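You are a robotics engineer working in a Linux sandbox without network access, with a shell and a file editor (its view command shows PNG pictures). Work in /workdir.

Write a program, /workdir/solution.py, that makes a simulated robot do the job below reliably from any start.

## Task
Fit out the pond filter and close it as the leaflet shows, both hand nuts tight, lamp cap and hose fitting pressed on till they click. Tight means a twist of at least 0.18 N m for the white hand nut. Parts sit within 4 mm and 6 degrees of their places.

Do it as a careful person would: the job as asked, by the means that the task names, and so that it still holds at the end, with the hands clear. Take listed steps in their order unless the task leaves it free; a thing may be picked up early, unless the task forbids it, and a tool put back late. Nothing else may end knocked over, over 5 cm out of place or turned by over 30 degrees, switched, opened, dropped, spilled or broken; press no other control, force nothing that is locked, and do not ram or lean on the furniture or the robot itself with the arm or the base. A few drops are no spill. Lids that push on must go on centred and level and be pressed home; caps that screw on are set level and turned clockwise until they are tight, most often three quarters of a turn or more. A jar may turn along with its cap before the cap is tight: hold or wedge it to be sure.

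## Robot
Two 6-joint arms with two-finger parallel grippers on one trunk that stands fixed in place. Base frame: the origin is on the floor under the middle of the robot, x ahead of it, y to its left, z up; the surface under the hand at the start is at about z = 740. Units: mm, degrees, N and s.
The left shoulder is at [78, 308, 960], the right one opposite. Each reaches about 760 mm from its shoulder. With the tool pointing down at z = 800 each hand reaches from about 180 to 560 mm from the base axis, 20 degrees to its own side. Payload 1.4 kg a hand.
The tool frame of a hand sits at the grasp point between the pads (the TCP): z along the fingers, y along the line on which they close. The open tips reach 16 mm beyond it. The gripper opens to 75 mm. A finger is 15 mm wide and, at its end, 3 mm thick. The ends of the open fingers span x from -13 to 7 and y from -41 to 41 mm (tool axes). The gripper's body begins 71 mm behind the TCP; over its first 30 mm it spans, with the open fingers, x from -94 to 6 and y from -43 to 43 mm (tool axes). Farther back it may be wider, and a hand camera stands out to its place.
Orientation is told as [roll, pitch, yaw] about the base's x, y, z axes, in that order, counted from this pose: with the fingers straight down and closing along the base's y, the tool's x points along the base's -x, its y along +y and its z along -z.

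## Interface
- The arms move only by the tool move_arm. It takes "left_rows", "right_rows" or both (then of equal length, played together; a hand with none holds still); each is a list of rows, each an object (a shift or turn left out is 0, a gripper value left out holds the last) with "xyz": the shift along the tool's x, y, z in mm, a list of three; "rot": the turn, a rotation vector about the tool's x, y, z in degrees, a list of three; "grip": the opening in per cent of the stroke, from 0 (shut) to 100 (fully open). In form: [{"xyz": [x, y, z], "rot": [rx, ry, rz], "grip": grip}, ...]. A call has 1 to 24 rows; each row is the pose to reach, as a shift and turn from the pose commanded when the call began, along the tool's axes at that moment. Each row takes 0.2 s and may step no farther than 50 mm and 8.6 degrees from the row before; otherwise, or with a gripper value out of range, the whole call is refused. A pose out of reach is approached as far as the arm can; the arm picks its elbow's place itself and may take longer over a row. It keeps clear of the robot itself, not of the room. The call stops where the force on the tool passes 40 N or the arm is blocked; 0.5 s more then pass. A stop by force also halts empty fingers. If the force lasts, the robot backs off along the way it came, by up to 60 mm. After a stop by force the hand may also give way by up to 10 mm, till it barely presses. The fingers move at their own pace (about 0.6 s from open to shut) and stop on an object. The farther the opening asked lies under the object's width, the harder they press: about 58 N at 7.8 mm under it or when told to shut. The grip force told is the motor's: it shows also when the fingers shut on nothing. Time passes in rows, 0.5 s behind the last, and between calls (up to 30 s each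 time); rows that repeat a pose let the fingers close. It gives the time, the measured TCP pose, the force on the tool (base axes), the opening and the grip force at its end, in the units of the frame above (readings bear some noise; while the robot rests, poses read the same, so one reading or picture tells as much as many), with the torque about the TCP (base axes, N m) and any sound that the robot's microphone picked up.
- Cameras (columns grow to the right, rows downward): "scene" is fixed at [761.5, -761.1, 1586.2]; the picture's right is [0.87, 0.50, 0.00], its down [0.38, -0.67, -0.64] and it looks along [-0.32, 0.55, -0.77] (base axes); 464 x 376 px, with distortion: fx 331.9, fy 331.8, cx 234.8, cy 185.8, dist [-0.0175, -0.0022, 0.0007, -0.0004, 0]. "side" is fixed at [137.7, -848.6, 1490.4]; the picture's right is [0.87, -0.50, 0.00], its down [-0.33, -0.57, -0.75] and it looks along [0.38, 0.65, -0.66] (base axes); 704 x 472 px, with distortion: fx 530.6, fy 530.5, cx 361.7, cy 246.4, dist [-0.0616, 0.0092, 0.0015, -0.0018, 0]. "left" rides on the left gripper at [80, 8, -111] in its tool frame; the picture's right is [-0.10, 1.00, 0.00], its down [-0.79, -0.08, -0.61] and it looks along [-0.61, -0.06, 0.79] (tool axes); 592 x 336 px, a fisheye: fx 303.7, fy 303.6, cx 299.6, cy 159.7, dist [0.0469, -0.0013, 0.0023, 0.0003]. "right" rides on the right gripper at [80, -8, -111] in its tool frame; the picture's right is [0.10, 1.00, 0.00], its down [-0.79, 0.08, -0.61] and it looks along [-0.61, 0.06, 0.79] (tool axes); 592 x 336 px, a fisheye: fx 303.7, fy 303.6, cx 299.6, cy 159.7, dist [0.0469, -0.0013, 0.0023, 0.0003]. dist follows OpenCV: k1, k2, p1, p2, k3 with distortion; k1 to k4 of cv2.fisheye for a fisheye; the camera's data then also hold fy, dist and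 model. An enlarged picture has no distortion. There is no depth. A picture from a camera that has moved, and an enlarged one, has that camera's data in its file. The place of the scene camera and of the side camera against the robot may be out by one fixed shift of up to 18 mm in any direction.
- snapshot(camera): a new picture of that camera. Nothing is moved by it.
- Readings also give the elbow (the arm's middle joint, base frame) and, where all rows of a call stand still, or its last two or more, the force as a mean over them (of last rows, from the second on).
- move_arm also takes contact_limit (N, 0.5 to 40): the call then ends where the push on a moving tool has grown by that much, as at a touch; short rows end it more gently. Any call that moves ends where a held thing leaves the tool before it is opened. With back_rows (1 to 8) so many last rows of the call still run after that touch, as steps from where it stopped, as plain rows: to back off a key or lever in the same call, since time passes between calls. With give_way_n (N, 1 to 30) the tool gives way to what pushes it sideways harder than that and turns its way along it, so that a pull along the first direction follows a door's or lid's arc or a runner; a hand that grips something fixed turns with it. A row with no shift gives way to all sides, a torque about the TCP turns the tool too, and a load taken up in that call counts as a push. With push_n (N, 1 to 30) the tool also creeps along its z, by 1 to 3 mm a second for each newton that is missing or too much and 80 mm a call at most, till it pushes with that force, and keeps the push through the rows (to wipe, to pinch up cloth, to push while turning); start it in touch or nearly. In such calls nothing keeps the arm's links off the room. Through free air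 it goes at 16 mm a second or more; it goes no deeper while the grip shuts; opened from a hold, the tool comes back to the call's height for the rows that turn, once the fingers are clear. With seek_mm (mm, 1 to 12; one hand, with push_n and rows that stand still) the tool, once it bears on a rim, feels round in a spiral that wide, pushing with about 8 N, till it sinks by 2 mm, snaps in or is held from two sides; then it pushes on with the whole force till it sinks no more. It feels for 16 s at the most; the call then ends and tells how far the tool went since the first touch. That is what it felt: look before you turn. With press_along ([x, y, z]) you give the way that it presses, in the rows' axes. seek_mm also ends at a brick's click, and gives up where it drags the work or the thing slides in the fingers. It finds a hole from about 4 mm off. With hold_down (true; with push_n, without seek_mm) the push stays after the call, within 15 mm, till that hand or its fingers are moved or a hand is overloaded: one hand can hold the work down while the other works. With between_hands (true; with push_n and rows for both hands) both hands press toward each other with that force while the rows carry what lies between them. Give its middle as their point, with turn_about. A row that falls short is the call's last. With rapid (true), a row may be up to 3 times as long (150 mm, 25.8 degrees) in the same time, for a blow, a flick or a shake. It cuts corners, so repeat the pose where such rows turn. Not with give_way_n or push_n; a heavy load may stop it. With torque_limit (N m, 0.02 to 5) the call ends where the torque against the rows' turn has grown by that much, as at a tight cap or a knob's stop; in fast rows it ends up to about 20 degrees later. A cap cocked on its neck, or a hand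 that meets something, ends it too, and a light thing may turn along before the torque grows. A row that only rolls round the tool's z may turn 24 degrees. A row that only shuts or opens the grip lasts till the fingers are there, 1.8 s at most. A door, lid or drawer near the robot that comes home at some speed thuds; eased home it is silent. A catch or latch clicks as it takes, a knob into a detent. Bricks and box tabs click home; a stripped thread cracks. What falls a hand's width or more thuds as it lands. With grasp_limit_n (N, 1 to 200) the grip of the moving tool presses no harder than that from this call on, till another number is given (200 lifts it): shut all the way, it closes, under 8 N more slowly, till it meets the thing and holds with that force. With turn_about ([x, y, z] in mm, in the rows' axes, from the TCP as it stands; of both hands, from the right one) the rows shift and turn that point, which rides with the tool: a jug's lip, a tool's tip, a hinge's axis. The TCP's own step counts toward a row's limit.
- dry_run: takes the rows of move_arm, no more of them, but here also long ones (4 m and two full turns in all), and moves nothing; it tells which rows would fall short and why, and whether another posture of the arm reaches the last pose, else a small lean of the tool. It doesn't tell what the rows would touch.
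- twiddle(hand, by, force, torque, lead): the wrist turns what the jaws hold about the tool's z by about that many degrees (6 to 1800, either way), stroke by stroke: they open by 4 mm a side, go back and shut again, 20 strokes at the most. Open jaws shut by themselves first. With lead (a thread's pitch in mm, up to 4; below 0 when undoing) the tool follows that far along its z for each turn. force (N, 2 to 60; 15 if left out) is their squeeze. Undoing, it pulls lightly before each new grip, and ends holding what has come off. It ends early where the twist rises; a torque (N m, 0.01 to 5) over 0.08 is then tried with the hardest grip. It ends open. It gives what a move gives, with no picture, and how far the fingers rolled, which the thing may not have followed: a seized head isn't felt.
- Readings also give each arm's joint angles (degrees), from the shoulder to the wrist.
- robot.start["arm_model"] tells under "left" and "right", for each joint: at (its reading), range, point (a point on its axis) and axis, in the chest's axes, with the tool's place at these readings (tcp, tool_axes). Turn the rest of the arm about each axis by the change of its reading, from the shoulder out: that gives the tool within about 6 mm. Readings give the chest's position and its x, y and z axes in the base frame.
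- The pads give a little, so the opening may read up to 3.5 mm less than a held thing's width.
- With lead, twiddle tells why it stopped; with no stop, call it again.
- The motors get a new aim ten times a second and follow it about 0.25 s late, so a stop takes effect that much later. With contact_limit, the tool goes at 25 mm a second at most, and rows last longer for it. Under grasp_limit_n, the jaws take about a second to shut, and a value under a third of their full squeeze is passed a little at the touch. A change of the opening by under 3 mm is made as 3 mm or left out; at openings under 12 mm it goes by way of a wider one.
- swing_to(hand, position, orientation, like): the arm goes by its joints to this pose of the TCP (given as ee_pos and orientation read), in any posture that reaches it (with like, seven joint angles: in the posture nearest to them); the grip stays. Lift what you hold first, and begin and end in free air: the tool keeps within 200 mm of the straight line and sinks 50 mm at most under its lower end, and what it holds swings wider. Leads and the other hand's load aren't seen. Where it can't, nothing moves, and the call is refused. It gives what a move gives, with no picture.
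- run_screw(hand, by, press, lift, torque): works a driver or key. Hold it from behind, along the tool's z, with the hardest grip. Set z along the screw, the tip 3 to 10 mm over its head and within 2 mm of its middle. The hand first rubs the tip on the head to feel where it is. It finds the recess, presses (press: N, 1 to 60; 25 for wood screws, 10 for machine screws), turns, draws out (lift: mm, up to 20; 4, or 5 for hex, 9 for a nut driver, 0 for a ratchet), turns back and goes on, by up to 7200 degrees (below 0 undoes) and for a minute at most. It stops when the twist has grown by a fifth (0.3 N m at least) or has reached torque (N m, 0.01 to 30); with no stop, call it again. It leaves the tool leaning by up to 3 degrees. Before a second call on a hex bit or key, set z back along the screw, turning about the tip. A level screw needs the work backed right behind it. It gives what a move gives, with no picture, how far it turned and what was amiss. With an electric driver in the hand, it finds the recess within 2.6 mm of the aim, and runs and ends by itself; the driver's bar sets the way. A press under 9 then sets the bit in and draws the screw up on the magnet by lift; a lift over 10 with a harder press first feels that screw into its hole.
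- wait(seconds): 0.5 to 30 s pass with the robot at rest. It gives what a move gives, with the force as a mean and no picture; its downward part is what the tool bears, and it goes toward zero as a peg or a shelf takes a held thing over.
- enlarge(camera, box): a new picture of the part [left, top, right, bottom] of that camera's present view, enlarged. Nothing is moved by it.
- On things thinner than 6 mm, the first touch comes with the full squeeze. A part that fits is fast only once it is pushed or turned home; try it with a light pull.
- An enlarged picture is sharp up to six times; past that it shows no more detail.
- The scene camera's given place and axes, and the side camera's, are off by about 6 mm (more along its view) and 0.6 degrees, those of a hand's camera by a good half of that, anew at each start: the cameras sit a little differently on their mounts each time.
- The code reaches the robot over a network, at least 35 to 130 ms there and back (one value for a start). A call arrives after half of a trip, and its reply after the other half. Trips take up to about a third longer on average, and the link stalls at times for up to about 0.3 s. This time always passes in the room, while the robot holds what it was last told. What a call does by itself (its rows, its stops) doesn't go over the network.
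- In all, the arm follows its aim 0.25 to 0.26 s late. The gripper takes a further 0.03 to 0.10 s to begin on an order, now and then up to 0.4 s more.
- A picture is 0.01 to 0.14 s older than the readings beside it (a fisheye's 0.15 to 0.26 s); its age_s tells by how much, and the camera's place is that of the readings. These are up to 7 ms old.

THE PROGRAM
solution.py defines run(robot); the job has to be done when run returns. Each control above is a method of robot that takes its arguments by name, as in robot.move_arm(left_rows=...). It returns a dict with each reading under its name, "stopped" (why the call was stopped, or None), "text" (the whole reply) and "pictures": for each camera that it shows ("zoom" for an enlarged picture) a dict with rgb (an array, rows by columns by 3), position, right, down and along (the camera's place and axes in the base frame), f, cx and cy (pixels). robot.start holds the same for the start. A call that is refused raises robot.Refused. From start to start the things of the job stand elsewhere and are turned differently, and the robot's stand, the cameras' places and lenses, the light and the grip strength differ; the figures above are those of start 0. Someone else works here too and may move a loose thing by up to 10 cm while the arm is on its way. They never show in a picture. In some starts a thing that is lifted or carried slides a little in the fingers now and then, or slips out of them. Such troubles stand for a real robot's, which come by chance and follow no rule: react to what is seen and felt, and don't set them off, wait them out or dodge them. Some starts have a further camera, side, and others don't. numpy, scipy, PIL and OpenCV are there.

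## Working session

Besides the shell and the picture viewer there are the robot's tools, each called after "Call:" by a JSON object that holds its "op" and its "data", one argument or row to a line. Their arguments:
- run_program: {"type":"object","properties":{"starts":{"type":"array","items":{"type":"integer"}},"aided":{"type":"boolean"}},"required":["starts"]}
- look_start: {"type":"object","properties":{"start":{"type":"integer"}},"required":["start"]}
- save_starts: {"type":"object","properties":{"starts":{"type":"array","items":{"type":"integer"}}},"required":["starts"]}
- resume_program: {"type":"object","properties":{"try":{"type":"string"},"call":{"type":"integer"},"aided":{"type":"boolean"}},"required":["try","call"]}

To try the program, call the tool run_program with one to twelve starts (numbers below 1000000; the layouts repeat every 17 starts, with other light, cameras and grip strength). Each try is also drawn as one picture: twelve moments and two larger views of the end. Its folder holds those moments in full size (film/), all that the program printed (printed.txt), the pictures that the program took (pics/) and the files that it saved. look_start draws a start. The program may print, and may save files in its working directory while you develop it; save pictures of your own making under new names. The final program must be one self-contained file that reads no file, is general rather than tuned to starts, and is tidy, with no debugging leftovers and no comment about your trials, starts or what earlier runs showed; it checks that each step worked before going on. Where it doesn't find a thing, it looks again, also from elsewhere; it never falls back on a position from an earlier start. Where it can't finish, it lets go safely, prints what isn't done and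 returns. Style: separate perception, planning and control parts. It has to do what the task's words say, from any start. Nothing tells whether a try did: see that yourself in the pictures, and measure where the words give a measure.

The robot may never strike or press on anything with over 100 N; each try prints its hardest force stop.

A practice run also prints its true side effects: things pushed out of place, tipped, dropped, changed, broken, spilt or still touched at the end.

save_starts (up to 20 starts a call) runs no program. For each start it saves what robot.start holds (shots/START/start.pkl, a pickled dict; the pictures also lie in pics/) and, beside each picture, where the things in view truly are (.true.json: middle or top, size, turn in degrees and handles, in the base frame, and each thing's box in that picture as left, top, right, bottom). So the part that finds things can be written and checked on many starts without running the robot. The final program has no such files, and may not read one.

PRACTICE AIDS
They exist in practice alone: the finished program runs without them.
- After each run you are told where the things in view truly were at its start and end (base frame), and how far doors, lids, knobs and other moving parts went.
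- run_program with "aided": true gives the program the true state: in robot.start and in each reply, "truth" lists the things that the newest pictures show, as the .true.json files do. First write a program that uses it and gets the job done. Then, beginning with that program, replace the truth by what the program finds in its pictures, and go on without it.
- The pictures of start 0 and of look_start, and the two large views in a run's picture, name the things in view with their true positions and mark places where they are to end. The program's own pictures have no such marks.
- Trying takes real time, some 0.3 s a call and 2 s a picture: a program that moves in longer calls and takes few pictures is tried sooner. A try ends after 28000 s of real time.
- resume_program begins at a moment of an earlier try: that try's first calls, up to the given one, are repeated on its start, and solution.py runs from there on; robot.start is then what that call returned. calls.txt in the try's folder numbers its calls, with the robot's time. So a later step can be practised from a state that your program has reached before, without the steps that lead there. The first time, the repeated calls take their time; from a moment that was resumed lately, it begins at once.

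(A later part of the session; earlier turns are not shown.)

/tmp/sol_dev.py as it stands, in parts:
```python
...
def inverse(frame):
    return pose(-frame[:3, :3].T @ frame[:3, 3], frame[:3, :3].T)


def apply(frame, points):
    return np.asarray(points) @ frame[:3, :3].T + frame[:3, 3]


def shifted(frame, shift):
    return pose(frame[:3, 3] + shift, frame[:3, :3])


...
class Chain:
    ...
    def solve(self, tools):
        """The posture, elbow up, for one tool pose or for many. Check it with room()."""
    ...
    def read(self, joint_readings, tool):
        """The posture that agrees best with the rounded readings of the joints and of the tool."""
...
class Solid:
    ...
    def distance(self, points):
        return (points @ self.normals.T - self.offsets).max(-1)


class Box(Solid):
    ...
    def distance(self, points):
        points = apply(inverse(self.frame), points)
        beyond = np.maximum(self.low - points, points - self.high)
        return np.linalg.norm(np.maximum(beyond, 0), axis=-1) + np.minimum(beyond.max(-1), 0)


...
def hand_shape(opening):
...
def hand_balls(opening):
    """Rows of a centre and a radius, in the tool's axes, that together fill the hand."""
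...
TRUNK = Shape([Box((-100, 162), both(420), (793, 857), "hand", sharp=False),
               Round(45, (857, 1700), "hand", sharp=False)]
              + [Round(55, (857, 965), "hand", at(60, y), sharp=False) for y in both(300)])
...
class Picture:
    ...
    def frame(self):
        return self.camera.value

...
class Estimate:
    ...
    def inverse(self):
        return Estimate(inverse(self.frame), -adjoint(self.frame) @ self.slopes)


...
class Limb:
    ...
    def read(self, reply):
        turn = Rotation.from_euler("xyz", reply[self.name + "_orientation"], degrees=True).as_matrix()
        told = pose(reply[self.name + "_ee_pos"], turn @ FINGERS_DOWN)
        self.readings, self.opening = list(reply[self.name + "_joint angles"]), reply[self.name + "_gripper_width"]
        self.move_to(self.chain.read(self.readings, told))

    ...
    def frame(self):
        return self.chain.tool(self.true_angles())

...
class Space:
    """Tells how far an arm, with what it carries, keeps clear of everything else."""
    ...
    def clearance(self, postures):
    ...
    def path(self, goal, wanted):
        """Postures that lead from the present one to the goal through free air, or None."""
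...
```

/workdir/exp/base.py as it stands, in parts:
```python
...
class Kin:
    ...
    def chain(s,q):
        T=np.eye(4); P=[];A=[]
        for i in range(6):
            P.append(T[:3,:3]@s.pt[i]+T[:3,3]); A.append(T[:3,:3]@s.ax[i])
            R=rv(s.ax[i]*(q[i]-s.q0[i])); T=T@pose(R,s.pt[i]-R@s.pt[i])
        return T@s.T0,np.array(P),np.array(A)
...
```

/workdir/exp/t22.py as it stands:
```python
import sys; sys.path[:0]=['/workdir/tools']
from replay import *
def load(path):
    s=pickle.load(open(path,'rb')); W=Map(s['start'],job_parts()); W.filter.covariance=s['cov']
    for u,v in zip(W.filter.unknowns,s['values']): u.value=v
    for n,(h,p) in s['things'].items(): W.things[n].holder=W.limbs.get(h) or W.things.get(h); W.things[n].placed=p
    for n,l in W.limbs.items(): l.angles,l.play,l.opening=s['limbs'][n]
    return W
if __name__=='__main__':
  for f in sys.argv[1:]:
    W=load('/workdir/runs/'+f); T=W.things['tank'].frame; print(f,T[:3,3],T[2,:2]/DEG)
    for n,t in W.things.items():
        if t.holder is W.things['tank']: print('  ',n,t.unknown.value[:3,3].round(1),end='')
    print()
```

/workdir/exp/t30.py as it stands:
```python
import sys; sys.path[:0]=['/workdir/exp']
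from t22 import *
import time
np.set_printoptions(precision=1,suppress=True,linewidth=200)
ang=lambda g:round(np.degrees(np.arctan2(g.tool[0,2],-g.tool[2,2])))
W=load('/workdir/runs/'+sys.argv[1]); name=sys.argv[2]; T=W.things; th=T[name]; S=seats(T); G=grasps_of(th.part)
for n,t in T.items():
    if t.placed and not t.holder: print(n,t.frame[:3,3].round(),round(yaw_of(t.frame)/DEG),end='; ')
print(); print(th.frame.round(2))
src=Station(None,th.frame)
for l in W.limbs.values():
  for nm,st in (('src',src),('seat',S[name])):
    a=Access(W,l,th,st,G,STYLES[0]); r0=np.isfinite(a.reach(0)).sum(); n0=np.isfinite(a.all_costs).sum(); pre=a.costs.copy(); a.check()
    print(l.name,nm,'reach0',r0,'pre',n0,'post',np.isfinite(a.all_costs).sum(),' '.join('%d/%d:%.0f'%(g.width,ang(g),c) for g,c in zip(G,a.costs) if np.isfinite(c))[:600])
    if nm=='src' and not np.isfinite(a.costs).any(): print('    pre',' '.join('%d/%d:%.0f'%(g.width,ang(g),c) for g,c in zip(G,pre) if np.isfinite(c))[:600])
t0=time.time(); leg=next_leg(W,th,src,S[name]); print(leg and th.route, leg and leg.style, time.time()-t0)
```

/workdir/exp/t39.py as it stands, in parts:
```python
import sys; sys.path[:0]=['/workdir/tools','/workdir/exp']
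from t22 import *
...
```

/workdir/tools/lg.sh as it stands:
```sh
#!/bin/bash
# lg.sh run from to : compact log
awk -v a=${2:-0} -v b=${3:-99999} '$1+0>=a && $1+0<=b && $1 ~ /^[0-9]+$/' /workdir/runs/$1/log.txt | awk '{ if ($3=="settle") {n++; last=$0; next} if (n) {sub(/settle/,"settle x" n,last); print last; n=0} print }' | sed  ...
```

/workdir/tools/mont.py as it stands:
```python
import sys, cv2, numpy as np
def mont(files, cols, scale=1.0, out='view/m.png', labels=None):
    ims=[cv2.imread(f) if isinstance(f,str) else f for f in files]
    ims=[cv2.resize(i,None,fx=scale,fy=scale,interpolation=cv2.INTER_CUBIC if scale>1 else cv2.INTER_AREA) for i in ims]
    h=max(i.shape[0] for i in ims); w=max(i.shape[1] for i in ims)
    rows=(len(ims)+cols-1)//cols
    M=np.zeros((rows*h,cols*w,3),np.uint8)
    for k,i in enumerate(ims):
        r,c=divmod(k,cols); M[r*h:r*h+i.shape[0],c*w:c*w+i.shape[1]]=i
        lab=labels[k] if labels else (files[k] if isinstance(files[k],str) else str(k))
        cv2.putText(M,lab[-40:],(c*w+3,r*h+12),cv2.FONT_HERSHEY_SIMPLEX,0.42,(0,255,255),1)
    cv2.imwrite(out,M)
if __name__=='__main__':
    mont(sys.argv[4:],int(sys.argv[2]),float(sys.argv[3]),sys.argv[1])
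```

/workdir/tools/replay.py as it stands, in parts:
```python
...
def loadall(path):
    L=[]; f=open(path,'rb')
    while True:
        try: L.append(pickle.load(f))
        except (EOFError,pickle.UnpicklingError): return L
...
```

```bash
cd /workdir; echo '{}' > dev.json; ls runs/032_start44/state* runs/032_start46/state* | tr '\n' ' ' | sed 's/runs.032_start//g'; grep -n "BEGIN hose" runs/032_start44/log.txt; tools/lg.sh 032_start44 985 1100 190 | grep -v "stops so far: 1'\]$" | head -80
```

```text
44/state_1009.pkl 44/state_1091.pkl 44/state_114.pkl 44/state_148.pkl 44/state_185.pkl 44/state_219.pkl 44/state_24.pkl 44/state_257.pkl 44/state_301.pkl 44/state_340.pkl 44/state_379.pkl 44/state_435.pkl 44/state_493.pkl 44/state_531.pkl 44/state_68.pkl 44/state_729.pkl 44/state_960.pkl 46/state_1041.pkl 46/state_1072.pkl 46/state_121.pkl 46/state_160.pkl 46/state_200.pkl 46/state_236.pkl 46/state_24.pkl 46/state_272.pkl 46/state_314.pkl 46/state_352.pkl 46/state_402.pkl 46/state_447.pkl 46/state_480.pkl 46/state_547.pkl 46/state_65.pkl 46/state_767.pkl 46/state_986.pkl 1032:1009  1971 == BEGIN hose fitting cpu 126
 988 1944 settle x4 [-0.2 1. -0.4 0.5 0.2 -0. ]
 989 1944 track r lid sup 0.92 mer 0.92 n 425 [-0.3 -0.3 0.3] [ 0.1 -0. 0.1]
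 989 1944 track r lamp sup 0.84 mer 0.84 n 60 [ 0.1 0.1 -0.1] [ 0.1 -0.1 -0. ]
 990 1944 track l tank sup 1.00 mer 1.00 n 103 [-0.2 -0.6 -0.3] [-0.1 0. 0.1]
 990 1944 track l lid sup 0.83 mer 0.83 n 374 [-0.1 0.1 0.1] [ 0.1 -0. 0. ]
 990 1944 track l lamp sup 0.93 mer 0.93 n 48 [-0.4 0.3 -0.3] [-0. 0.1 0. ]
 990 1944 inspect lamp [-0.8 1.3 17.4] [ 0.1 0.1 -0.1] sd [0.3 0.3 0.2] [0.2 0.2 0.7] grip [-0.3 0.2 4. 0. 0.3 -0. ]
 998 1958 settle x9 [-0. 1.7 -0.2 0.5 0.2 0. ]
 999 1960 dropped 11 4.15
1001 1963 press 4.0 [ -1.1 -0.5 7.2 -40. 120. -20. ] [ 401.9 -179.8 885.2]
1002 1964 seated 1.16
1003 1964 track r lid sup 0.91 mer 0.91 n 424 [ 0.1 -0.6 -0.2] [ 0. -0. 0.1]
1003 1964 track r lamp sup 0.93 mer 0.93 n 36 [ 0. -0. -0.1] [-0. 0. -0.]
1004 1964 track l tank sup 1.00 mer 1.00 n 90 [-0.1 -0.4 -0.3] [-0.1 0. 0. ]
1004 1964 track l lid sup 0.81 mer 0.81 n 359 [ 0.1 0.1 -0.1] [ 0. -0. 0.1]
1004 1964 track l lamp sup 0.96 mer 0.96 n 17 [0.2 0.2 0.1] [ 0.1 -0.1 -0. ]
1004 1964 inspect lamp [-0.3 0.9 1.3] [ 0.2 -0. -0. ] sd [0.5 0.4 0.2] [0.2 0.2 0.7] grip [-0.3 0.1 4.1 0. 0.2 -0. ]
1008 1971 track r lid sup 0.89 mer 0.89 n 484 [-0.3 -0.3 0.2] [-0. -0. 0.1]
1008 1971 track r lamp sup 1.00 mer 1.00 n 50 [-0.1 0.3 0.5] [0.3 0. 0. ]
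1009 1971 track l tank sup 1.00 mer 1.00 n 91 [-0. -0.2 -0.1] [-0. 0. 0.]
1009 1971 track l lid sup 0.89 mer 0.89 n 376 [ 0.3 0.1 -0.2] [ 0.1 -0. 0. ]
1009 1971 track l lamp sup 1.00 mer 1.00 n 48 [ 0.8 -0.7 0.6] [-1.2 -1.3 -0. ]
1009 1971 left lamp [0.3 1.1 2.6] [ 0.8 -1.4 -0. ] sd [0.7 0.6 0.4] [0.3 0.3 1.3] grip 
1009 1971 == BEGIN hose fitting cpu 126
1009 1971 leg ([('right', ([284., 112., 761.]), 3), ('left', ([374., -32., 853.]), 67), ('right', ([411., -1., 848.]), 7)], (29.0)) Style(reserve=1, gap=5, swivel=0)
1014 1993 track r hose fitting sup 0.10 mer 0.03 n 384 [0.4 1.5 0.6] [-0.1 -0. 0.2]
1014 1993 trouble the hose fitting is not where it was
1019 2007 review [] [] [(0.69), (0.33), (0.29), (0.27), (0.26), (0.23)] [[ 0.1 -0.8 -0.6 238.3]
1019 2007 leg ([('right', ([ 236., -181., 760.]), 3), ('right', ([ 437., -215., 852.]), 67), ('right', ([411., -1., 848.]), 0)], (28.6)) Style(reserve=1, gap=5, swivel=0)
1022 2022 track r hose fitting sup 0.78 mer 0.78 n 246 [-0.3 2.1 1.4] [ 0. -0.2 -0. ]
1024 2024 track r hose fitting sup 0.80 mer 0.80 n 244 [-0.3 -0.4 0.1] [-0. -0. -0.1]
1024 2024 settle x1 [-0.8 -0.3 -0.2 -0.1 0.2 -0.1]
1025 2027 reply stopped in row 7 (right hand): the force on the tool passed its limit at 53 N (the readings are from after the stop); the commanded pose is now the measured one ['stops so fa
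1025 2027 trouble stopped in row 7 (right hand): the force on the tool passed its limit at 53 N (the readings are from after the stop); the commanded pose is now the measured one
1026 2029 reply None ['stops so far: 1, the hardest at 53 N']
1027 2030 reply None ['stops so far: 1, the hardest at 53 N']
1027 2030 wake True [-0. 0. 0. -0. 0. -0.]
1028 2034 reply None ['stops so far: 1, the hardest at 53 N']
1029 2035 reply None ['stops so far: 1, the hardest at 53 N']
1031 2040 reply None ['stops so far: 1, the hardest at 53 N']
1032 2043 reply None ['stops so far: 1, the hardest at 53 N']
1033 2043 review [] [] [(0.81), (0.4), (0.35), (0.23), (0.27), (0.26)] [[ 0.1 -0.8 -0.6 241.7]
1033 2043 leg ([('right', ([ 395., -411., 760.]), 3), ('right', ([ 437., -215., 853.]), 75), ('right', ([411., -1., 848.]), 7)], (32.2)) Style(reserve=1, gap=5, swivel=0)
1034 2054 reply None ['stops so far: 1, the hardest at 53 N']
1035 2055 reply None ['stops so far: 1, the hardest at 53 N']
1038 2061 reply None ['stops so far: 1, the hardest at 53 N']
1039 2066 reply None ['stops so far: 1, the hardest at 53 N']
1040 2066 settle x1 [ 23. 93. -11.6 0.5 6.4 -10. ]
1041 2072 reply None ['stops so far: 1, the hardest at 53 N']
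1042 2075 reply None ['stops so far: 1, the hardest at 53 N']
1042 2075 settle x1 [ 43.6 124.7 -9.3 -1.5 9.9 -12.7]
1043 2078 reply None ['stops so far: 1, the hardest at 53 N']
1044 2084 reply None ['stops so far: 1, the hardest at 53 N']
1044 2084 settle x1 [ 32.3 175.1 -14.8 -1.4 18.4 -17. ]
1045 2085 reply None ['stops so far: 1, the hardest at 53 N']
1046 2091 reply None ['stops so far: 1, the hardest at 53 N']
1047 2092 reply None ['stops so far: 1, the hardest at 53 N']
1047 2092 settle x1 [ 11. 149. -20.7 7.2 23.2 -11.8]
1048 2094 reply None ['stops so far: 1, the hardest at 53 N']
1049 2100 reply None ['stops so far: 1, the hardest at 53 N']
1049 2100 settle x1 [ 4.3 174.6 -29.8 4.3 28. -9.2]
1050 2101 reply None ['stops so far: 1, the hardest at 53 N']
1051 2106 reply None ['stops so far: 1, the hardest at 53 N']
1052 2107 reply None ['stops so far: 1, the hardest at 53 N']
1052 2107 settle x1 [ 7.5 163.2 -27.4 11.3 26.2 -5.8]
1053 2109 reply None ['stops so far: 1, the hardest at 53 N']
1054 2112 reply None ['stops so far: 1, the hardest at 53 N']
1054 2112 settle x1 [ 1.7 203.2 -30.4 6.5 28. -12.7]
1055 2113 reply None ['stops so far: 1, the hardest at 53 N']
1056 2118 reply None ['stops so far: 1, the hardest at 53 N']
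1057 2120 reply None ['stops so far: 1, the hardest at 53 N']
1057 2120 settle x1 [ 15.3 160.6 -25. 16.5 26.3 -2.5]
1058 2126 reply None ['stops so far: 1, the hardest at 53 N']
1059 2127 reply None ['stops so far: 1, the hardest at 53 N']
1059 2127 settle x1 [ 66.5 127.1 -13. 10.8 14.2 -8.1]
1060 2133 reply None ['stops so far: 1, the hardest at 53 N']
1061 2136 reply None ['stops so far: 1, the hardest at 53 N']
1062 2137 reply None ['stops so far: 1, the hardest at 53 N']
1063 2138 reply None ['stops so far: 1, the hardest at 53 N']
1064 2138 settle x1 [ 82.7 192.9 -62.1 2.7 16.5 -9.7]
```

```bash
cd /workdir; python exp/t35.py 032_start44 1010 1045 right | cut -c1-220; python exp/t30.py 032_start44/state_1009.pkl "hose fitting" | cut -c1-400; python tools/mont.py view/m.png 4 0.55 runs/032_start44/ov/101[34].jpg runs/032_start44/ov/102[124].jpg runs/032_start44/ov/103[0].jpg runs/032_start44/film/1[01]*.png
```

```text
1011 move_ 24 cmd [  44.3    4.    36.2   58.1   -4.1 -103.4] is [  43.7    5.4   35.3   59.9   -2.9 -102. ] dp [-4.8 -3.3 -2.2] F [3.4, 2.8, 0.5] [-0.02, 0.12, -0.04] 1990.6 
1012 move_ 10 cmd [  44.7   12.8   44.1   44.    -2.9 -106.9] is [  44.7   12.8   44.5   43.8   -2.9 -107.1] dp [-0.8 -1.  -0.9] F [0.0, 0.0, -0.4] [0.01, 0.02, 0.0] 1993.2 
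1015 move_ 22 cmd [ -6.2 -17.3  47.6  52.4  16.8 -75.9] is [ -6.3 -17.1  47.8  52.9  17.1 -76.2] dp [-3.3  1.2 -1.3] F [1.5, -0.3, -0.2] [0.04, 0.0, 0.02] 1998.9 
1017 move_ 24 cmd [45.3  8.1  8.6 68.6 -9.5 59.5] is [44.7  6.9 10.  67.2 -8.2 58.2] dp [-1.1 -1.  -0.1] F [-2.4, -5.2, -2.5] [0.13, -0.03, 0.07] 2004.8 
1018 move_ 10 cmd [ 52.6  10.3   4.1  68.9 -12.   79. ] is [ 52.5  10.5   4.3  69.2 -12.2  79. ] dp [-0.8 -2.2 -2.4] F [0.4, 0.9, 0.0] [-0.08, 0.0, -0.01] 2007.4 
1020 move_ 17 cmd [ 9.2 -5.  65.4 16.5 11.1 52.6] is [ 9.3 -5.1 65.7 16.4 11.1 52.5] dp [-1.6  0.2 -0.6] F [-0.7, 0.6, 0.2] [0.03, -0.04, -0.02] 2022.0 
1023 move_ 5 cmd [ 9.  -3.5 66.4 13.7 11.6 52.1] is [ 9.  -3.5 66.7 13.7 11.8 52. ] dp [-2.   0.3 -0.6] F [-1.7, 1.1, -0.5] [0.0, -0.02, -0.03] 2024.3 
1025 move_ 13 cmd [ 9.   7.2 69.2  0.4 11.6 52.1] is [ 9.1 -2.9 68.2  9.7 11.9 52. ] dp [ 1.1  1.2 29.5] F [-2.3, -1.6, 4.6] [-0.06, -0.97, -0.32] 2027.1 STOP
1026 move_ 8 cmd [ 9.1 -8.3 65.7 17.  11.8 52.1] is [ 9.1 -8.9 66.  18.6 11.9 52. ] dp [-7.2 -0.8 -0.1] F [0.7, -0.1, -1.2] [0.01, 0.01, 0.0] 2029.4 
1027 swing 0 cmd [ 9.1 -8.9 66.  18.6 11.9 52. ] is [ 9.  -8.9 66.  18.6 12.  52. ] dp [-0.  0.  0.] F [0.8, -0.9, 0.3] [0.0, -0.01, 0.0] 2030.4 
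1028 move_ 24 cmd [ -4.  -17.4  48.7  53.9  17.1 -51.8] is [  3.8 -21.3  47.6  52.3  13.7  10.8] dp [-4.6 55.  22.4] F [-0.2, 0.6, 1.0] [-0.05, -0.09, -0.05] 2034.0 
1029 move_ 11 cmd [ -6.5 -17.2  47.6  52.4  16.9 -75.9] is [  3.8 -21.3  47.6  52.3  13.8  10.3] dp [-32.5  74.3  18.7] F [0.0, 1.2, 0.9] [-0.04, -0.07, -0.07] 2034.8 
1031 move_ 24 cmd [ -8.4  19.7   6.1  61.6  24.8 -67.6] is [-36.5   0.6  41.2  48.9  23.3 -17. ] dp [-157.5  -57.6  -39. ] F [0.0, 2.2, 0.7] [0.01, 0.11, -0.03] 2040.4 
1032 move_ 10 cmd [-11.2  29.8  -4.7  62.2  26.4 -89.8] is [-46.2   8.3  41.3  43.2  25.7 -47.8] dp [-224.8  -84.2  -60.1] F [0.3, -0.9, -0.3] [0.04, -0.04, -0.01] 2043.0 
1034 move_ 24 cmd [ -2.4 -15.9  54.7  37.2  10.2  32.8] is [-51.1  -5.6  52.4  44.6  21.7 -35.5] dp [ -66.3 -148.7  -23.4] F [1.9, -1.9, -0.2] [-0.02, -0.14, 0.04] 2054.3 
1035 move_ 13 cmd [ 8.8 -5.  65.4 17.2 11.5 51.2] is [-51.2  -5.6  52.4  44.6  21.5 -34.8] dp [ -48.  -199.4   39.5] F [2.6, -1.9, -0.2] [-0.02, -0.09, 0.07] 2055.2 
1038 move_ 24 cmd [-27.4 -13.2  65.   29.9  16.7   1.1] is [-65.1  13.4  26.   57.7  23.4 -62.5] dp [ -18.1 -196.2   45.3] F [0.8, -4.0, -0.8] [0.06, 0.06, 0.06] 2060.9 
1039 move_ 24 cmd [ 8.6 -2.7 66.4 13.9 11.3 51.4] is [-51.   -5.2  53.7  42.4  21.8 -31.9] dp [ -47.2 -195.1   43. ] F [0.3, 2.5, 0.2] [0.0, -0.09, -0.07] 2066.3 
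1041 move_ 24 cmd [-31.  -14.7  68.6  29.1  19.8  -1.6] is [-68.2  15.6  26.4  59.   24.7 -65.8] dp [ -16.4 -199.5   42.7] F [0.2, -4.7, -0.9] [0.08, -0.01, 0.02] 2071.8 
1042 move_ 21 cmd [ -8.8 -23.6  84.   17.9  21.   32. ] is [-72.   10.8  41.9  51.6  24.6 -62. ] dp [ -17.3 -232.7   37.4] F [3.2, -4.9, 1.8] [0.17, 0.08, 0.01] 2075.2 
1043 move_ 24 cmd [-56.2  -5.4  59.7  34.4  27.6 -34.6] is [-73.5  43.9 -26.6  85.2  28.1 -87.3] dp [  19.3 -273.7   74.4] F [-1.4, 8.1, -1.3] [-0.09, 0.06, -0.01] 2078.2 
1044 move_ 24 cmd [-33.  -28.   85.4  12.5  28.3   6.4] is [-78.9  32.3   9.   73.1  34.8 -85.6] dp [ -27.  -276.2   54.4] F [0.8, -5.1, -0.9] [0.06, 0.02, 0.04] 2083.6 
table [ 474. -112.  740.] -2; tank [406. -95. 738.] -92; leaflet [ 631. -135.  740.] 0; rack [256. -15. 741.] -5; lamp cap [ 472. -549.  740.] 0; hose fitting [ 264. -193.  761.] -24; 
[[   0.2   -0.4   -0.9  264.4]
 [  -0.1   -0.9    0.4 -192.8]
 [  -1.    -0.    -0.2  760.6]
 [   0.     0.     0.     1. ]]
left src reach0 229 pre 16 post 0 
    pre 23/-82:2 23/-75:3 23/-98:3 23/-90:2 23/-82:2 23/-75:3 23/-68:4 23/-60:5 23/-53:6 34/-90:1 34/-82:2 34/-75:3 34/-68:3 34/-60:4 34/-53:5
left seat reach0 571 pre 516 post 157 23/-45:14 23/-38:10 23/-30:6 23/-23:4 23/-15:2 23/-7:1 23/0:1 23/7:0 23/15:1 23/23:3 23/30:6 23/38:9 23/45:13 23/53:17 23/-53:20 23/-45:14 23/-38:10 23/-30:6 23/-23:4 23/-15:2 23/-7:1 23/0:1 23/7:1 23/15:1 23/23:3 23/30:6 23/38:9 23/45:13 23/53:17
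right src reach0 584 pre 64 post 2 34/105:4 48/0:2
right seat reach0 621 pre 575 post 173 23/-45:14 23/-38:10 23/-30:6 23/-23:4 23/-15:2 23/-7:1 23/0:0 23/7:0 23/15:1 23/23:3 23/30:6 23/38:9 23/45:13 23/53:17 23/-53:20 23/-45:14 23/-38:10 23/-30:6 23/-23:4 23/-15:2 23/-7:1 23/0:0 23/7:0 23/15:1 23/23:3 23/30:6 23/38:9 23/45:13 23/53:17
([('right', array([284., 112., 761.]), 3), ('left', array([374., -32., 853.]), 67), ('right', array([411.,  -1., 848.]), 7)], np.float64(29.0)) Style(reserve=1, gap=5, swivel=0) 8.482115745544434
```

View /workdir/view/m.png

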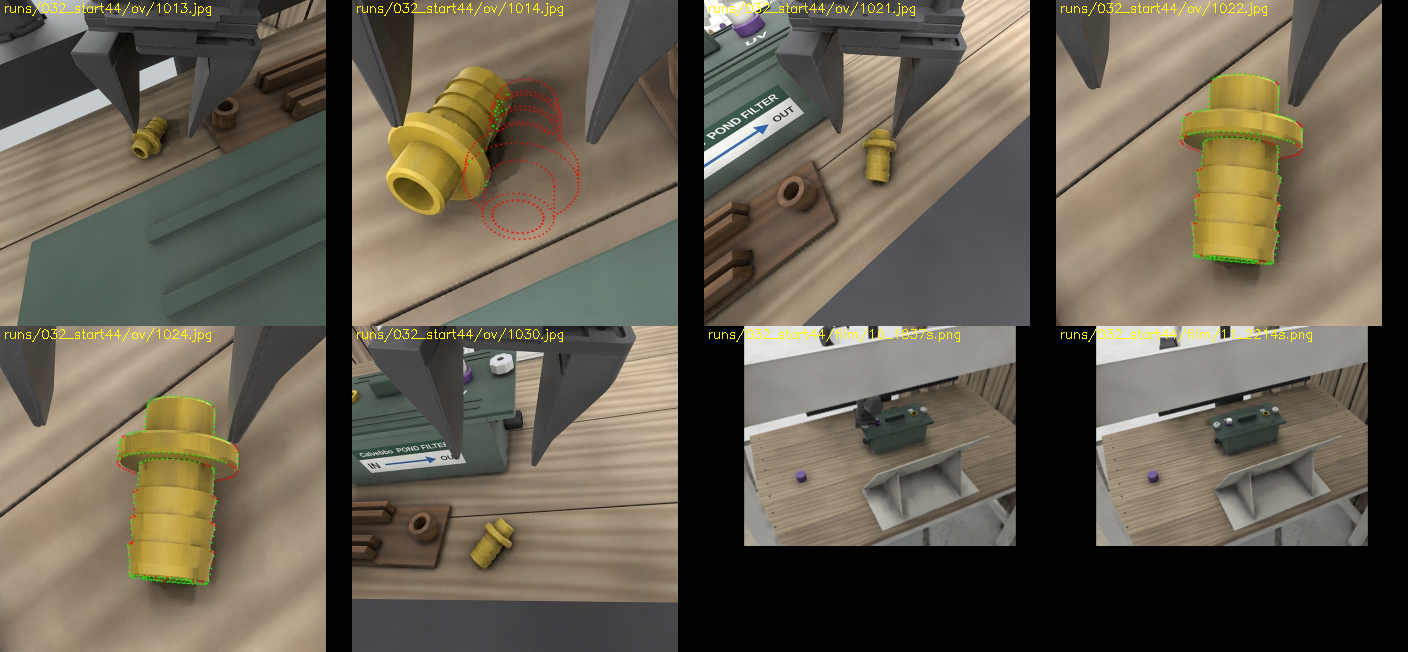

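```bash
cd /workdir; cat > exp/t40.py <<'E'
import sys; sys.path[:0]=['/workdir/tools','/workdir/exp']
from t22 import *
np.set_printoptions(precision=1,suppress=True,linewidth=220)
R=loadall('runs/032_start44/replies.pkl')
for n in (1025,1027,1028,1029):
    name,k,r=R[n]; print(n,name,{a:(b if 'rows' not in a else len(b)) for a,b in k.items()},'\n   ',r['text'].replace('\n',' | ')[:1100]); print([x for x in r if x not in R[1020][2]])
print(R[1028][1]['right_rows'][12:18])
W=load('runs/032_start44/state_1009.pkl'); l=W.limbs['right']; l.read(R[1025][2]); print(l.frame)
for dz in (0,-5,-10):
  F=shifted(l.frame,dz*Z); pts=apply(F,np.vstack([hand_shape(59).cloud,hand_shape(59).corners]))
  for nm in ('lid','tank','rack','nut 1','nut 2'):
    t=W.things[nm]; d=t.shape.distance(apply(inverse(t.frame),pts)); print(dz,nm,d.min().round(1),apply(inverse(F),pts[d.argmin()]),end='; ')
  d=TRUNK.distance(pts); print('trunk',d.min(),apply(inverse(F),pts[d.argmin()]), Space(W,l,59,[W.things['hose fitting']],alone=True).clearance(l.chain.solve(F)))
E
python exp/t40.py
```

```text
1025 move_arm {'right_rows': 13} 
    time_s: 2027.1 | left_ee_pos: [263.8, 382.4, 1050.0] | left_orientation: [-2.2, -13.2, -7.9] | left_wrist_force: [0.0, -0.9, -0.1] | left_wrist_torque: [-0.02, 0.04, -0.01] | left_gripper_width: 41.3 | left_grasp_force: 0.1 | left_joint angles: [-22.8, -10.2, 0.0, 96.7, 83.2, 81.4, -30.1] | left_elbow: [35.1, 290.0, 1220.0] | right_ee_pos: [243.5, -201.7, 797.2] | right_orientation: [19.0, -0.1, -41.4] | right_wrist_force: [-2.3, -1.6, 4.6] | right_wrist_torque: [-0.06, -0.97, -0.32] | right_gripper_width: 44.4 | right_grasp_force: 0.1 | right_joint angles: [9.1, -2.9, 0.0, 158.2, 9.7, 78.1, 52.0] | right_elbow: [67.0, -299.0, 1224.1] | right joints allow a turn about the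 tool's z of: [60.0, -140.0] | chest position: [-0.1, 0.1, 960.0] | chest axes: [[1.0, 0.0, 0.0002], [0.0, 1.0, 0.0], [-0.0002, 0.0, 1.0]] | stops so far: 1, the hardest at 53 N | stopped in row 7 (right hand): the force on the tool passed its limit at 53 N (the readings are from after the stop); the commanded pose is now the measured one
['stops so far', 'stopped in row 7 (right hand)']
1027 swing_to {'hand': 'right', 'position': [239.8568823153637, -202.0734828061465, 818.559516925497], 'orientation': [18.515473242293847, 0.3756034564133317, -41.40050739578937], 'like': [9.0, -8.9, 0.0, 156.0, 18.7, 78.1, 52.0]} 
    time_s: 2030.4 | left_ee_pos: [263.8, 382.4, 1050.0] | left_orientation: [-2.2, -13.2, -7.9] | left_wrist_force: [-0.5, 0.8, 0.1] | left_wrist_torque: [-0.03, -0.02, -0.01] | left_gripper_width: 41.3 | left_grasp_force: 0.1 | left_joint angles: [-22.8, -10.2, 0.0, 96.7, 83.2, 81.4, -30.1] | left_elbow: [35.1, 290.0, 1220.0] | right_ee_pos: [239.9, -202.0, 818.5] | right_orientation: [18.5, 0.4, -41.4] | right_wrist_force: [0.8, -0.9, 0.3] | right_wrist_torque: [0.0, -0.01, 0.0] | right_gripper_width: 44.8 | right_grasp_force: 0.0 | right_joint angles: [9.0, -8.9, 0.0, 156.0, 18.7, 78.0, 52.0] | right_elbow: [40.0, -303.0, 1220.9] | chest position: [0.1, 0.1, 960.0] | chest axes: [[1.0, 0.0, 0.0], [0.0, 1.0, 0.0], [0.0, 0.0, 1.0]] | stops so far: 1, the hardest at 53 N
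['stops so far']
1028 move_arm {'right_rows': 24} 
    time_s: 2034.0 | left_ee_pos: [263.8, 382.4, 1050.0] | left_orientation: [-2.2, -13.2, -7.9] | left_wrist_force: [-0.2, -0.8, -0.6] | left_wrist_torque: [-0.03, 0.0, 0.01] | left_gripper_width: 41.3 | left_grasp_force: 0.0 | left_joint angles: [-22.8, -10.2, 0.0, 96.7, 83.2, 81.4, -30.1] | left_elbow: [35.1, 290.0, 1220.0] | right_ee_pos: [230.7, -241.2, 913.7] | right_orientation: [15.6, -8.7, -6.9] | right_wrist_force: [-0.2, 0.6, 1.0] | right_wrist_torque: [-0.05, -0.09, -0.05] | right_gripper_width: 44.8 | right_grasp_force: 0.0 | right_joint angles: [3.8, -21.3, 0.0, 137.6, 52.3, 76.3, 10.8] | right_elbow: [-16.0, -304.9, 1206.1] | right hand out of reach, approached as far as the arm can: row 15 (row 15: the arm would meet the robot's body; short by 6.0 mm and 5.0 degrees) | right joints allow a turn about the tool's z of: [110.0, 0.0] | chest position: [0.1, 0.1, 960.0] | chest axes: [[1.0, 0.0, 0.0], [0.0, 1.0, 0.0], [0.0, 0.0, 1.0]] | stops so far: 1, the hardest at 53 N
['right hand out of reach, approached as far as the arm can', 'stops so far']
1029 move_arm {'right_rows': 11} 
    time_s: 2034.8 | left_ee_pos: [263.8, 382.4, 1050.0] | left_orientation: [-2.2, -13.2, -7.9] | left_wrist_force: [-0.3, 0.4, 0.5] | left_wrist_torque: [0.01, 0.0, -0.03] | left_gripper_width: 41.3 | left_grasp_force: 0.1 | left_joint angles: [-22.8, -10.2, 0.0, 96.7, 83.2, 81.4, -30.1] | left_elbow: [35.1, 290.0, 1220.0] | right_ee_pos: [230.6, -241.4, 913.5] | right_orientation: [15.6, -8.8, -6.4] | right_wrist_force: [0.0, 1.2, 0.9] | right_wrist_torque: [-0.04, -0.07, -0.07] | right_gripper_width: 44.8 | right_grasp_force: 0.2 | right_joint angles: [3.8, -21.3, 0.0, 137.6, 52.3, 76.2, 10.3] | right_elbow: [-16.0, -304.9, 1206.1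] | right hand out of reach, approached as far as the arm can: row 1 (row 1: the arm would meet the robot's body; short by 4.0 mm and 4.0 degrees) | right joints allow a turn about the tool's z of: [110.0, 0.0] | chest position: [0.1, 0.1, 960.0] | chest axes: [[1.0, 0.0, 0.0], [0.0, 1.0, 0.0], [0.0, 0.0, 1.0]] | stops so far: 1, the hardest at 53 N
['right hand out of reach, approached as far as the arm can', 'stops so far']
[{'xyz': [-5.565664068716615, -4.284939189867771, -99.03269204204707], 'rot': [1.0515016365437113, 4.263418430879257, -28.669972806514707]}, {'xyz': [-9.51257767912972, -9.959160120168121, -98.67899177223273], 'rot': [0.8086883673305688, 4.5731450988737, -34.53316380212394]}, {'xyz': [-13.871723567237098, -15.453638063671264, -98.27638425338432], 'rot': [0.5222631979545128, 4.877308352845876, -40.47278409525863]}, {'xyz': [-18.583053504352506, -20.673808195029608, -97.82013175945337], 'rot': [0.1935219121077231, 5.169462315555792, -46.43629244637719]}, {'xyz': [-23.568500134077226, -25.536251311991492, -97.30851718186636], 'rot': [-0.17450159003606885, 5.443370737916857, -52.36922521188729]}, {'xyz': [-28.73672515277218, -29.9741974600187, -96.74344025749406], 'rot': [-0.5770987707746686, 5.6934333812207205, -58.21708437115456]}]
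[[  -0.8    0.6    0.2  236.2]
 [   0.7    0.7    0.2 -208.5]
 [   0.     0.3   -1.   796. ]
 [   0.     0.     0.     1. ]]
0 lid 7.0 [-75.   52.3 -50. ]; 0 tank 10.9 [-75.   52.3 -50. ]; 0 rack 44.7 [ 5.6 31.6 16. ]; 0 nut 1 114.2 [-78.9  54.5 -61.1]; 0 nut 2 44.9 [-94.    7.8 -92. ]; trunk 20.029630102457617 [  9.  -54.5 -74. ] 3.164531481661255
-5 lid 5.0 [-75.   52.3 -50. ]; -5 tank 6.9 [-75.   52.3 -50. ]; -5 rack 43.2 [ 5.6 31.6 16. ]; -5 nut 1 114.2 [-78.9  54.5 -61.1]; -5 nut 2 44.9 [-94.    7.8 -92. ]; trunk 20.029630102457617 [  9.  -54.5 -74. ] 0.3611004855224831
-10 lid 4.7 [-94.   54.5 -60. ]; -10 tank 5.0 [-75.   52.3 -50. ]; -10 rack 42.0 [ 7.  32.1 13. ]; -10 nut 1 114.2 [-78.9  54.5 -61.1]; -10 nut 2 44.9 [-94.    7.8 -92. ]; trunk 19.61512542118146 [  68.  -22. -100.] -0.811518802486642
```

```bash
cd /workdir; cat > exp/t41.py <<'E'
import sys; sys.path[:0]=['/workdir/tools','/workdir/exp']
from t22 import *
import collections
np.set_printoptions(precision=1,suppress=True,linewidth=220)
C=collections.Counter()
for d in sorted(glob.glob('runs/03[02]_start*')+glob.glob('runs/02[6-9]_start*')):
    try: R=loadall(d+'/replies.pkl')
    except Exception as e: continue
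    n=0
    for i,(name,k,r) in enumerate(R[1:],1):
        for key in r:
            if not key.startswith(('left_','right_','chest','time_s','stops so','pictures','text','stopped')):
                C[key]+=1
                if 'reach' in key and n<3: n+=1; print(d,i,key[:6],r[key][:110],r[key.split()[0]+'_joint angles'])
print(C)
E
python exp/t41.py | cut -c1-260; python - <<'E'
import cv2
im=cv2.imread('/workdir/runs/032_start44/ov/1021.jpg'); a=cv2.imread('/workdir/runs/032_start44/ov/1030.jpg'); print(im.shape)
import numpy as np
cv2.imwrite('/workdir/view/m.png',np.hstack([cv2.resize(x[:300],None,fx=1.2,fy=1.2) for x in (im,a)]))
E
```

```text
runs/029_start22 553 right  row 1 (row 1: the arm would meet the robot's body; short by 9.0 mm and 1.0 degrees) [69.6, 65.7, 0.0, 50.6, 58.3, 89.5, 23.6]
runs/029_start22 554 right  row 1 (row 1: the arm would meet the robot's body; short by 3.0 mm and 0.0 degrees) [69.6, 65.7, 0.0, 50.6, 58.4, 89.5, 23.6]
runs/030_start27 1164 right  row 3 (row 3: the arm would meet the robot's body; short by 4.0 mm and 0.0 degrees) [63.0, 52.1, 0.0, 79.4, 45.5, 87.6, 93.3]
runs/032_start44 1028 right  row 15 (row 15: the arm would meet the robot's body; short by 6.0 mm and 5.0 degrees) [3.8, -21.3, 0.0, 137.6, 52.3, 76.3, 10.8]
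runs/032_start44 1029 right  row 1 (row 1: the arm would meet the robot's body; short by 4.0 mm and 4.0 degrees) [3.8, -21.3, 0.0, 137.6, 52.3, 76.2, 10.3]
runs/032_start44 1034 right  row 3 (row 3: the arm would meet the robot's body; short by 11.0 mm and 3.0 degrees) [-51.1, -5.6, 0.0, 142.4, 44.6, 68.3, -35.5]
runs/032_start48 953 left h row 1 (row 1: the arm would meet the robot's body; short by 15.0 mm and 1.0 degrees) [70.6, 62.9, 0.0, 47.5, 62.6, 83.4, -53.8]
runs/032_start48 955 left h row 2 (row 2: the arm would meet the robot's body; short by 7.0 mm and 0.0 degrees) [70.7, 64.0, 0.0, 44.7, 64.3, 83.7, -53.8]
runs/032_start48 956 left h row 5 (row 5: the arm would meet the robot's body; short by 5.0 mm and 0.0 degrees) [70.7, 64.5, 0.0, 50.0, 61.3, 85.5, -53.7]
Counter({"left joints allow a turn about the tool's z of": 10354, "right joints allow a turn about the tool's z of": 7913, '1.03 times; it has an f, cx and cy of its own': 747, '1.44 times; it has an f, cx and cy of its own': 519, '1.43 times; it has an f, cx 
(592, 592, 3)
```

View /workdir/view/m.png

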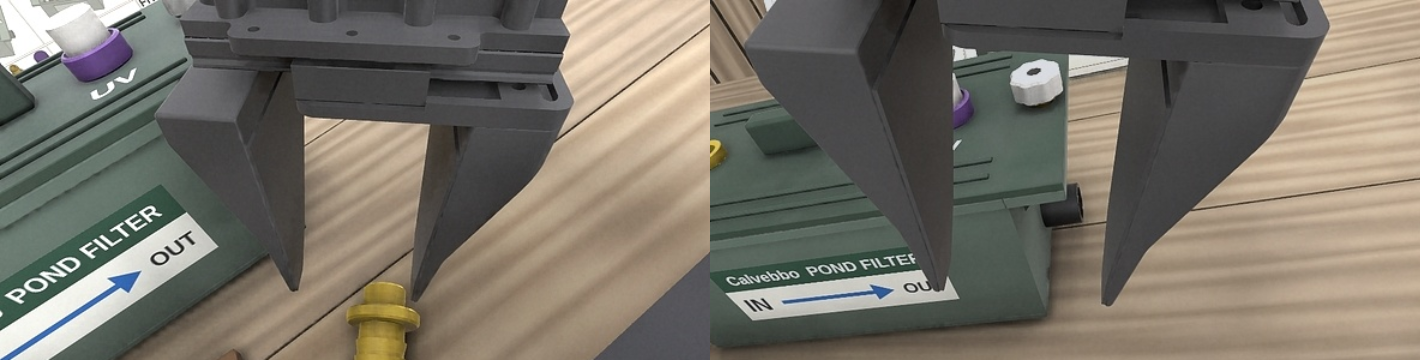

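```bash
cd /workdir; cat > exp/t42.py <<'E'
import sys; sys.path[:0]=['/workdir/tools','/workdir/exp']
from t22 import *
np.set_printoptions(precision=1,suppress=True,linewidth=220)
R=loadall('runs/032_start44/replies.pkl')
W=load('runs/032_start44/state_1009.pkl'); l=W.limbs['right']; l.read(R[1023][2]); print(l.frame[:3,3])
H=hand_shape(45); rng=np.random.default_rng(0)
P=rng.uniform(H.low,H.high,(400000,3)); P=P[H.distance(P)<0]; P=np.vstack([P,H.corners])
for dz in (0,-10,-15,-20,-25,-30,-35):
  F=shifted(l.frame,dz*Z); pts=apply(F,P)
  for nm in ('lid','tank'):
    t=W.things[nm]; d=t.shape.distance(apply(inverse(t.frame),pts)); print(dz,nm,d.min().round(1),apply(inverse(F),pts[d.argmin()]),end='; ')
  d=TRUNK.distance(pts); print('trunk',d.min().round(1),apply(inverse(F),pts[d.argmin()]), Space(W,l,45,[W.things['hose fitting']],alone=True).clearance(l.chain.solve(F)).round(1))
B=hand_balls(45); P=P[::10]; P=np.vstack([P,H.corners]); out=(np.linalg.norm(P[:,None]-B[:,:3],axis=2)-B[:,3]).min(1)
for k in range(14):
    i=out.argmax(); print(P[i],out[i].round(1),end=' | '); out[np.linalg.norm(abs(P)-abs(P[i]),axis=1)<22]=-1
print(len(B)); print(W.things['lid'].shape.low,W.things['lid'].shape.high,W.things['lid'].frame[:3,3])
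E
python exp/t42.py; python exp/t35.py 032_start44 1025 1026 right v | cut -c1-120; cat src/b_solids.py | sed -n 1,110p
```

```text
[ 233.2 -209.3  801.2]
0 lid 11.4 [-82.4  45.3 -54.8]; 0 tank 14.8 [-75.   45.3 -50. ]; trunk 23.5 [  9.  -47.5 -74. ] 8.0
-10 lid 3.9 [-85.6  45.2 -57.3]; -10 tank 7.1 [-83.3  45.8 -55.4]; trunk 23.3 [  9.  -47.5 -74. ] 4.4
-15 lid 1.9 [-94.   47.5 -60. ]; -15 tank 3.9 [-85.6  45.2 -57.3]; trunk 22.5 [  68.  -22. -100.] 4.3
-20 lid 0.4 [-89.4  47.  -64. ]; -20 tank 2.2 [-88.2  46.5 -62. ]; trunk 17.5 [  68.  -22. -100.] 4.4
-25 lid 0.7 [-89.2  47.  -65.5]; -25 tank 0.7 [-89.4  47.  -64. ]; trunk 12.5 [  68.  -22. -100.] 4.6
-30 lid 2.5 [-87.8  47.4 -67.8]; -30 tank 0.7 [-89.4  47.  -64. ]; trunk 7.5 [  68.  -22. -100.] 5.9
-35 lid 4.2 [-90.9  47.  -72.6]; -35 tank 1.7 [-87.8  47.4 -67.8]; trunk 2.5 [  68.  -22. -100.] 4.3
[ -15.    0. -200.] 40.2 | [ -69.1   14.5 -200. ] 40.2 | [ -29.5  -25.1 -200. ] 40.2 | [ -51.5   28.  -200. ] 40.2 | [ -37.9   -0.1 -198.7] 33.0 | [ -19.7   14.6 -181.7] 23.6 | [ -71.5   -2.5 -180.7] 22.4 | [ -62.2  -22.4 -179.5] 22.1 | [ -40.9   28.1 -179.2] 21.5 | [  68.  -22. -100.] 14.4 | [  68.  -22. -138.] 13.2 | [ -48.8   -2.8 -178.8] 13.1 | [ 102.  -22. -100.] 12.2 | [ 102.  -22. -138.] 10.8 | 91
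[-156.  -79.    0.] [156.   79.   28.5] [406.8 -95.6 847.3]
       [ 9.  -1.7 67.8 10.7 11.7 52.1] [ 240.  -202.9  794.5]
       [ 9.  -0.7 68.1  9.4 11.7 52.1] [ 239.7 -203.   790.9]
       [ 9.   0.5 68.5  7.8 10.4 52.1] [ 240.2 -206.5  785.3]
       [ 9.   2.  68.9  5.9 10.4 52.9] [ 240.3 -206.1  780.6]
       [ 9.   3.6 69.3  4.  10.4 53. ] [ 239.9 -206.2  775.6]
       [ 9.   5.2 69.7  2.2 10.4 53. ] [ 239.6 -206.3  770.8]
       [ 9.   6.5 69.9  0.6 10.3 53. ] [ 239.4 -206.4  766.8]
       [ 9.   7.5 70.1 -0.5 10.3 53. ] [ 239.1 -206.5  763.8]
       [ 9.   8.3 70.2 -1.4 10.3 53. ] [ 238.9 -206.5  761.7]
       [ 9.   8.3 70.2 -1.4 10.3 53. ] [ 238.9 -206.5  761.7]
       [ 9.   8.3 70.2 -1.4 10.3 53. ] [ 238.9 -206.5  761.7]
       [ 9.   8.3 70.2 -1.4 10.3 53. ] [ 238.9 -206.5  761.7]
       [ 9.   7.2 69.2  0.4 11.6 52.1] [ 242.3 -202.9  767.7]
1025 move_ 13 cmd [ 9.   7.2 69.2  0.4 11.6 52.1] is [ 9.1 -2.9 68.2  9.7 11.9 52. ] dp [ 1.1  1.2 29.5] F [-2.3, -1.6, 

# ======================================================================================
# Shapes
# ======================================================================================

EDGE_SPACING = 1.5


class Solid:
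    """A convex piece of one material, with points along those edges that a camera may see."""

    frame = np.eye(4)

    def __init__(self, corners, material, lines=(), sharp=True):
        self.corners = np.array(corners, float)
        self.material = material
        self.sharp = sharp
        hull = ConvexHull(self.corners)
        planes, self.volume = np.unique(hull.equations.round(6), axis=0), hull.volume
        self.normals, self.offsets = planes[:, :3], -planes[:, 3]
        self.centre = (self.corners.min(0) + self.corners.max(0)) / 2
        self.radius = np.linalg.norm(self.corners - self.centre, axis=1).max()
        self.lines = [self.along(*line) for line in lines]

    @staticmethod
    def along(start, end):
        count = max(2, int(np.linalg.norm(end - start) / EDGE_SPACING))
        shares = (np.arange(count)[:, None] + 0.5) / count
        return np.c_[start + shares * (end - start), np.tile((end - start) / count, (count, 1))]

    def moved(self, frame):
        other, turn = copy.copy(self), frame[:3, :3].T
        other.corners, other.centre = apply(frame, self.corners), apply(frame, self.centre)
        other.normals, other.frame = self.normals @ turn, frame @ self.frame
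        other.offsets = self.offsets + other.normals @ frame[:3, 3]
        other.lines = [np.c_[apply(frame, line[:, :3]), line[:, 3:] @ turn] for line in self.lines]
        return other

    def edges(self, eye):
        """Rows of a point and the way to the next point."""
        return self.lines

    def distance(self, points):
        return (points @ self.normals.T - self.offsets).max(-1)


class Box(Solid):
    def __init__(self, xs, ys, zs, material, frame=np.eye(4), sharp=True):
        self.low, self.high = np.sort(np.array([xs, ys, zs], float)).T
        self.frame = frame
        corners = np.array(list(itertools.product(xs, ys, zs)), float)
        pairs = [apply(frame, pair) for pair in itertools.combinations(corners, 2) if (pair[0] != pair[1]).sum() == 1]
        super().__init__(apply(frame, corners), material, pairs, sharp)

    def distance(self, points):
        points = apply(inverse(self.frame), points)
        beyond = np.maximum(self.low - points, points - self.high)
        return np.linalg.norm(np.maximum(beyond, 0), axis=-1) + np.minimum(beyond.max(-1), 0)


class Blunt(Box):
    """A box with softened edges, of which only the outline can be seen."""

    def edges(self, eye):
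        facing = self.normals @ eye > self.offsets
        return [line for line in self.lines if facing[abs(self.normals @ line[0, :3] - self.offsets) < 1e-2].sum() == 1]


class Round(Solid):
    """A cylinder or a cone's frustum about the z of its frame."""

    def __init__(self, radii, zs, material, frame=np.eye(4), sharp=True):
        self.radii, self.zs, self.frame = np.broadcast_to(radii, 2).astype(float), zs, frame
        super().__init__(np.vstack([self.circle(r, z, 24)[:, :3] for r, z in zip(self.radii, zs)]), material,
                         sharp=sharp)
        self.lines = [self.circle(r, z, max(16, int(2 * np.pi * r / EDGE_SPACING))) for r, z in zip(self.radii, zs)]

    def circle(self, radius, z, count):
        angles = np.arange(count) * 2 * np.pi / count
        out = np.c_[np.cos(angles), np.sin(angles), np.zeros(count)] * radius
        return np.c_[apply(self.frame, out + Z * z), np.cross(Z, out) @ self.frame[:3, :3].T * 2 * np.pi / count]

    def edges(self, eye):
        eye = apply(inverse(self.frame), eye)
        radius_at_eye = self.radii[0] + np.diff(self.radii)[0] * (eye[2] - self.zs[0]) / np.diff(self.zs)[0]
        cosine = radius_at_eye / max(np.hypot(*eye[:2]), 1e-6)
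        outline = []
        for side in (-1, 1) if abs(cosine) < 1 else ():
            angle = np.arctan2(eye[1], eye[0]) + side * np.arccos(cosine)
            ends = [(r * np.cos(angle), r * np.sin(angle), z) for r, z in zip(self.radii, self.zs)]
            outline.append(self.along(*apply(self.frame, ends)))
        return self.lines + outline

    def distance(self, points):
        local = apply(inverse(self.frame), points)
        out = np.hypot(local[..., 0], local[..., 1]) - self.radii.max()
        up = np.maximum(self.zs[0] - local[..., 2], local[..., 2] - self.zs[1])
        return np.hypot(np.maximum(out, 0), np.maximum(up, 0)) + np.minimum(np.maximum(out, up), 0)


class Shape:
    """Solids that move as one. Marks are seen, like print or the mouth of a hole, but not felt."""

    def __init__(self, solids, marks=()):
        self.solids, self.marks = list(solids), list(marks)
        self.seen = self.solids + self.marks
        self.corners = np.vstack([solid.corners for solid in self.solids])
        self.low, self.high = self.corners.min(0), self.corners.max(0)
        self.centre = (self.low + self.high) / 2
        self.radius = np.linalg.norm(self.corners - self.centre, axis=1).max()
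```

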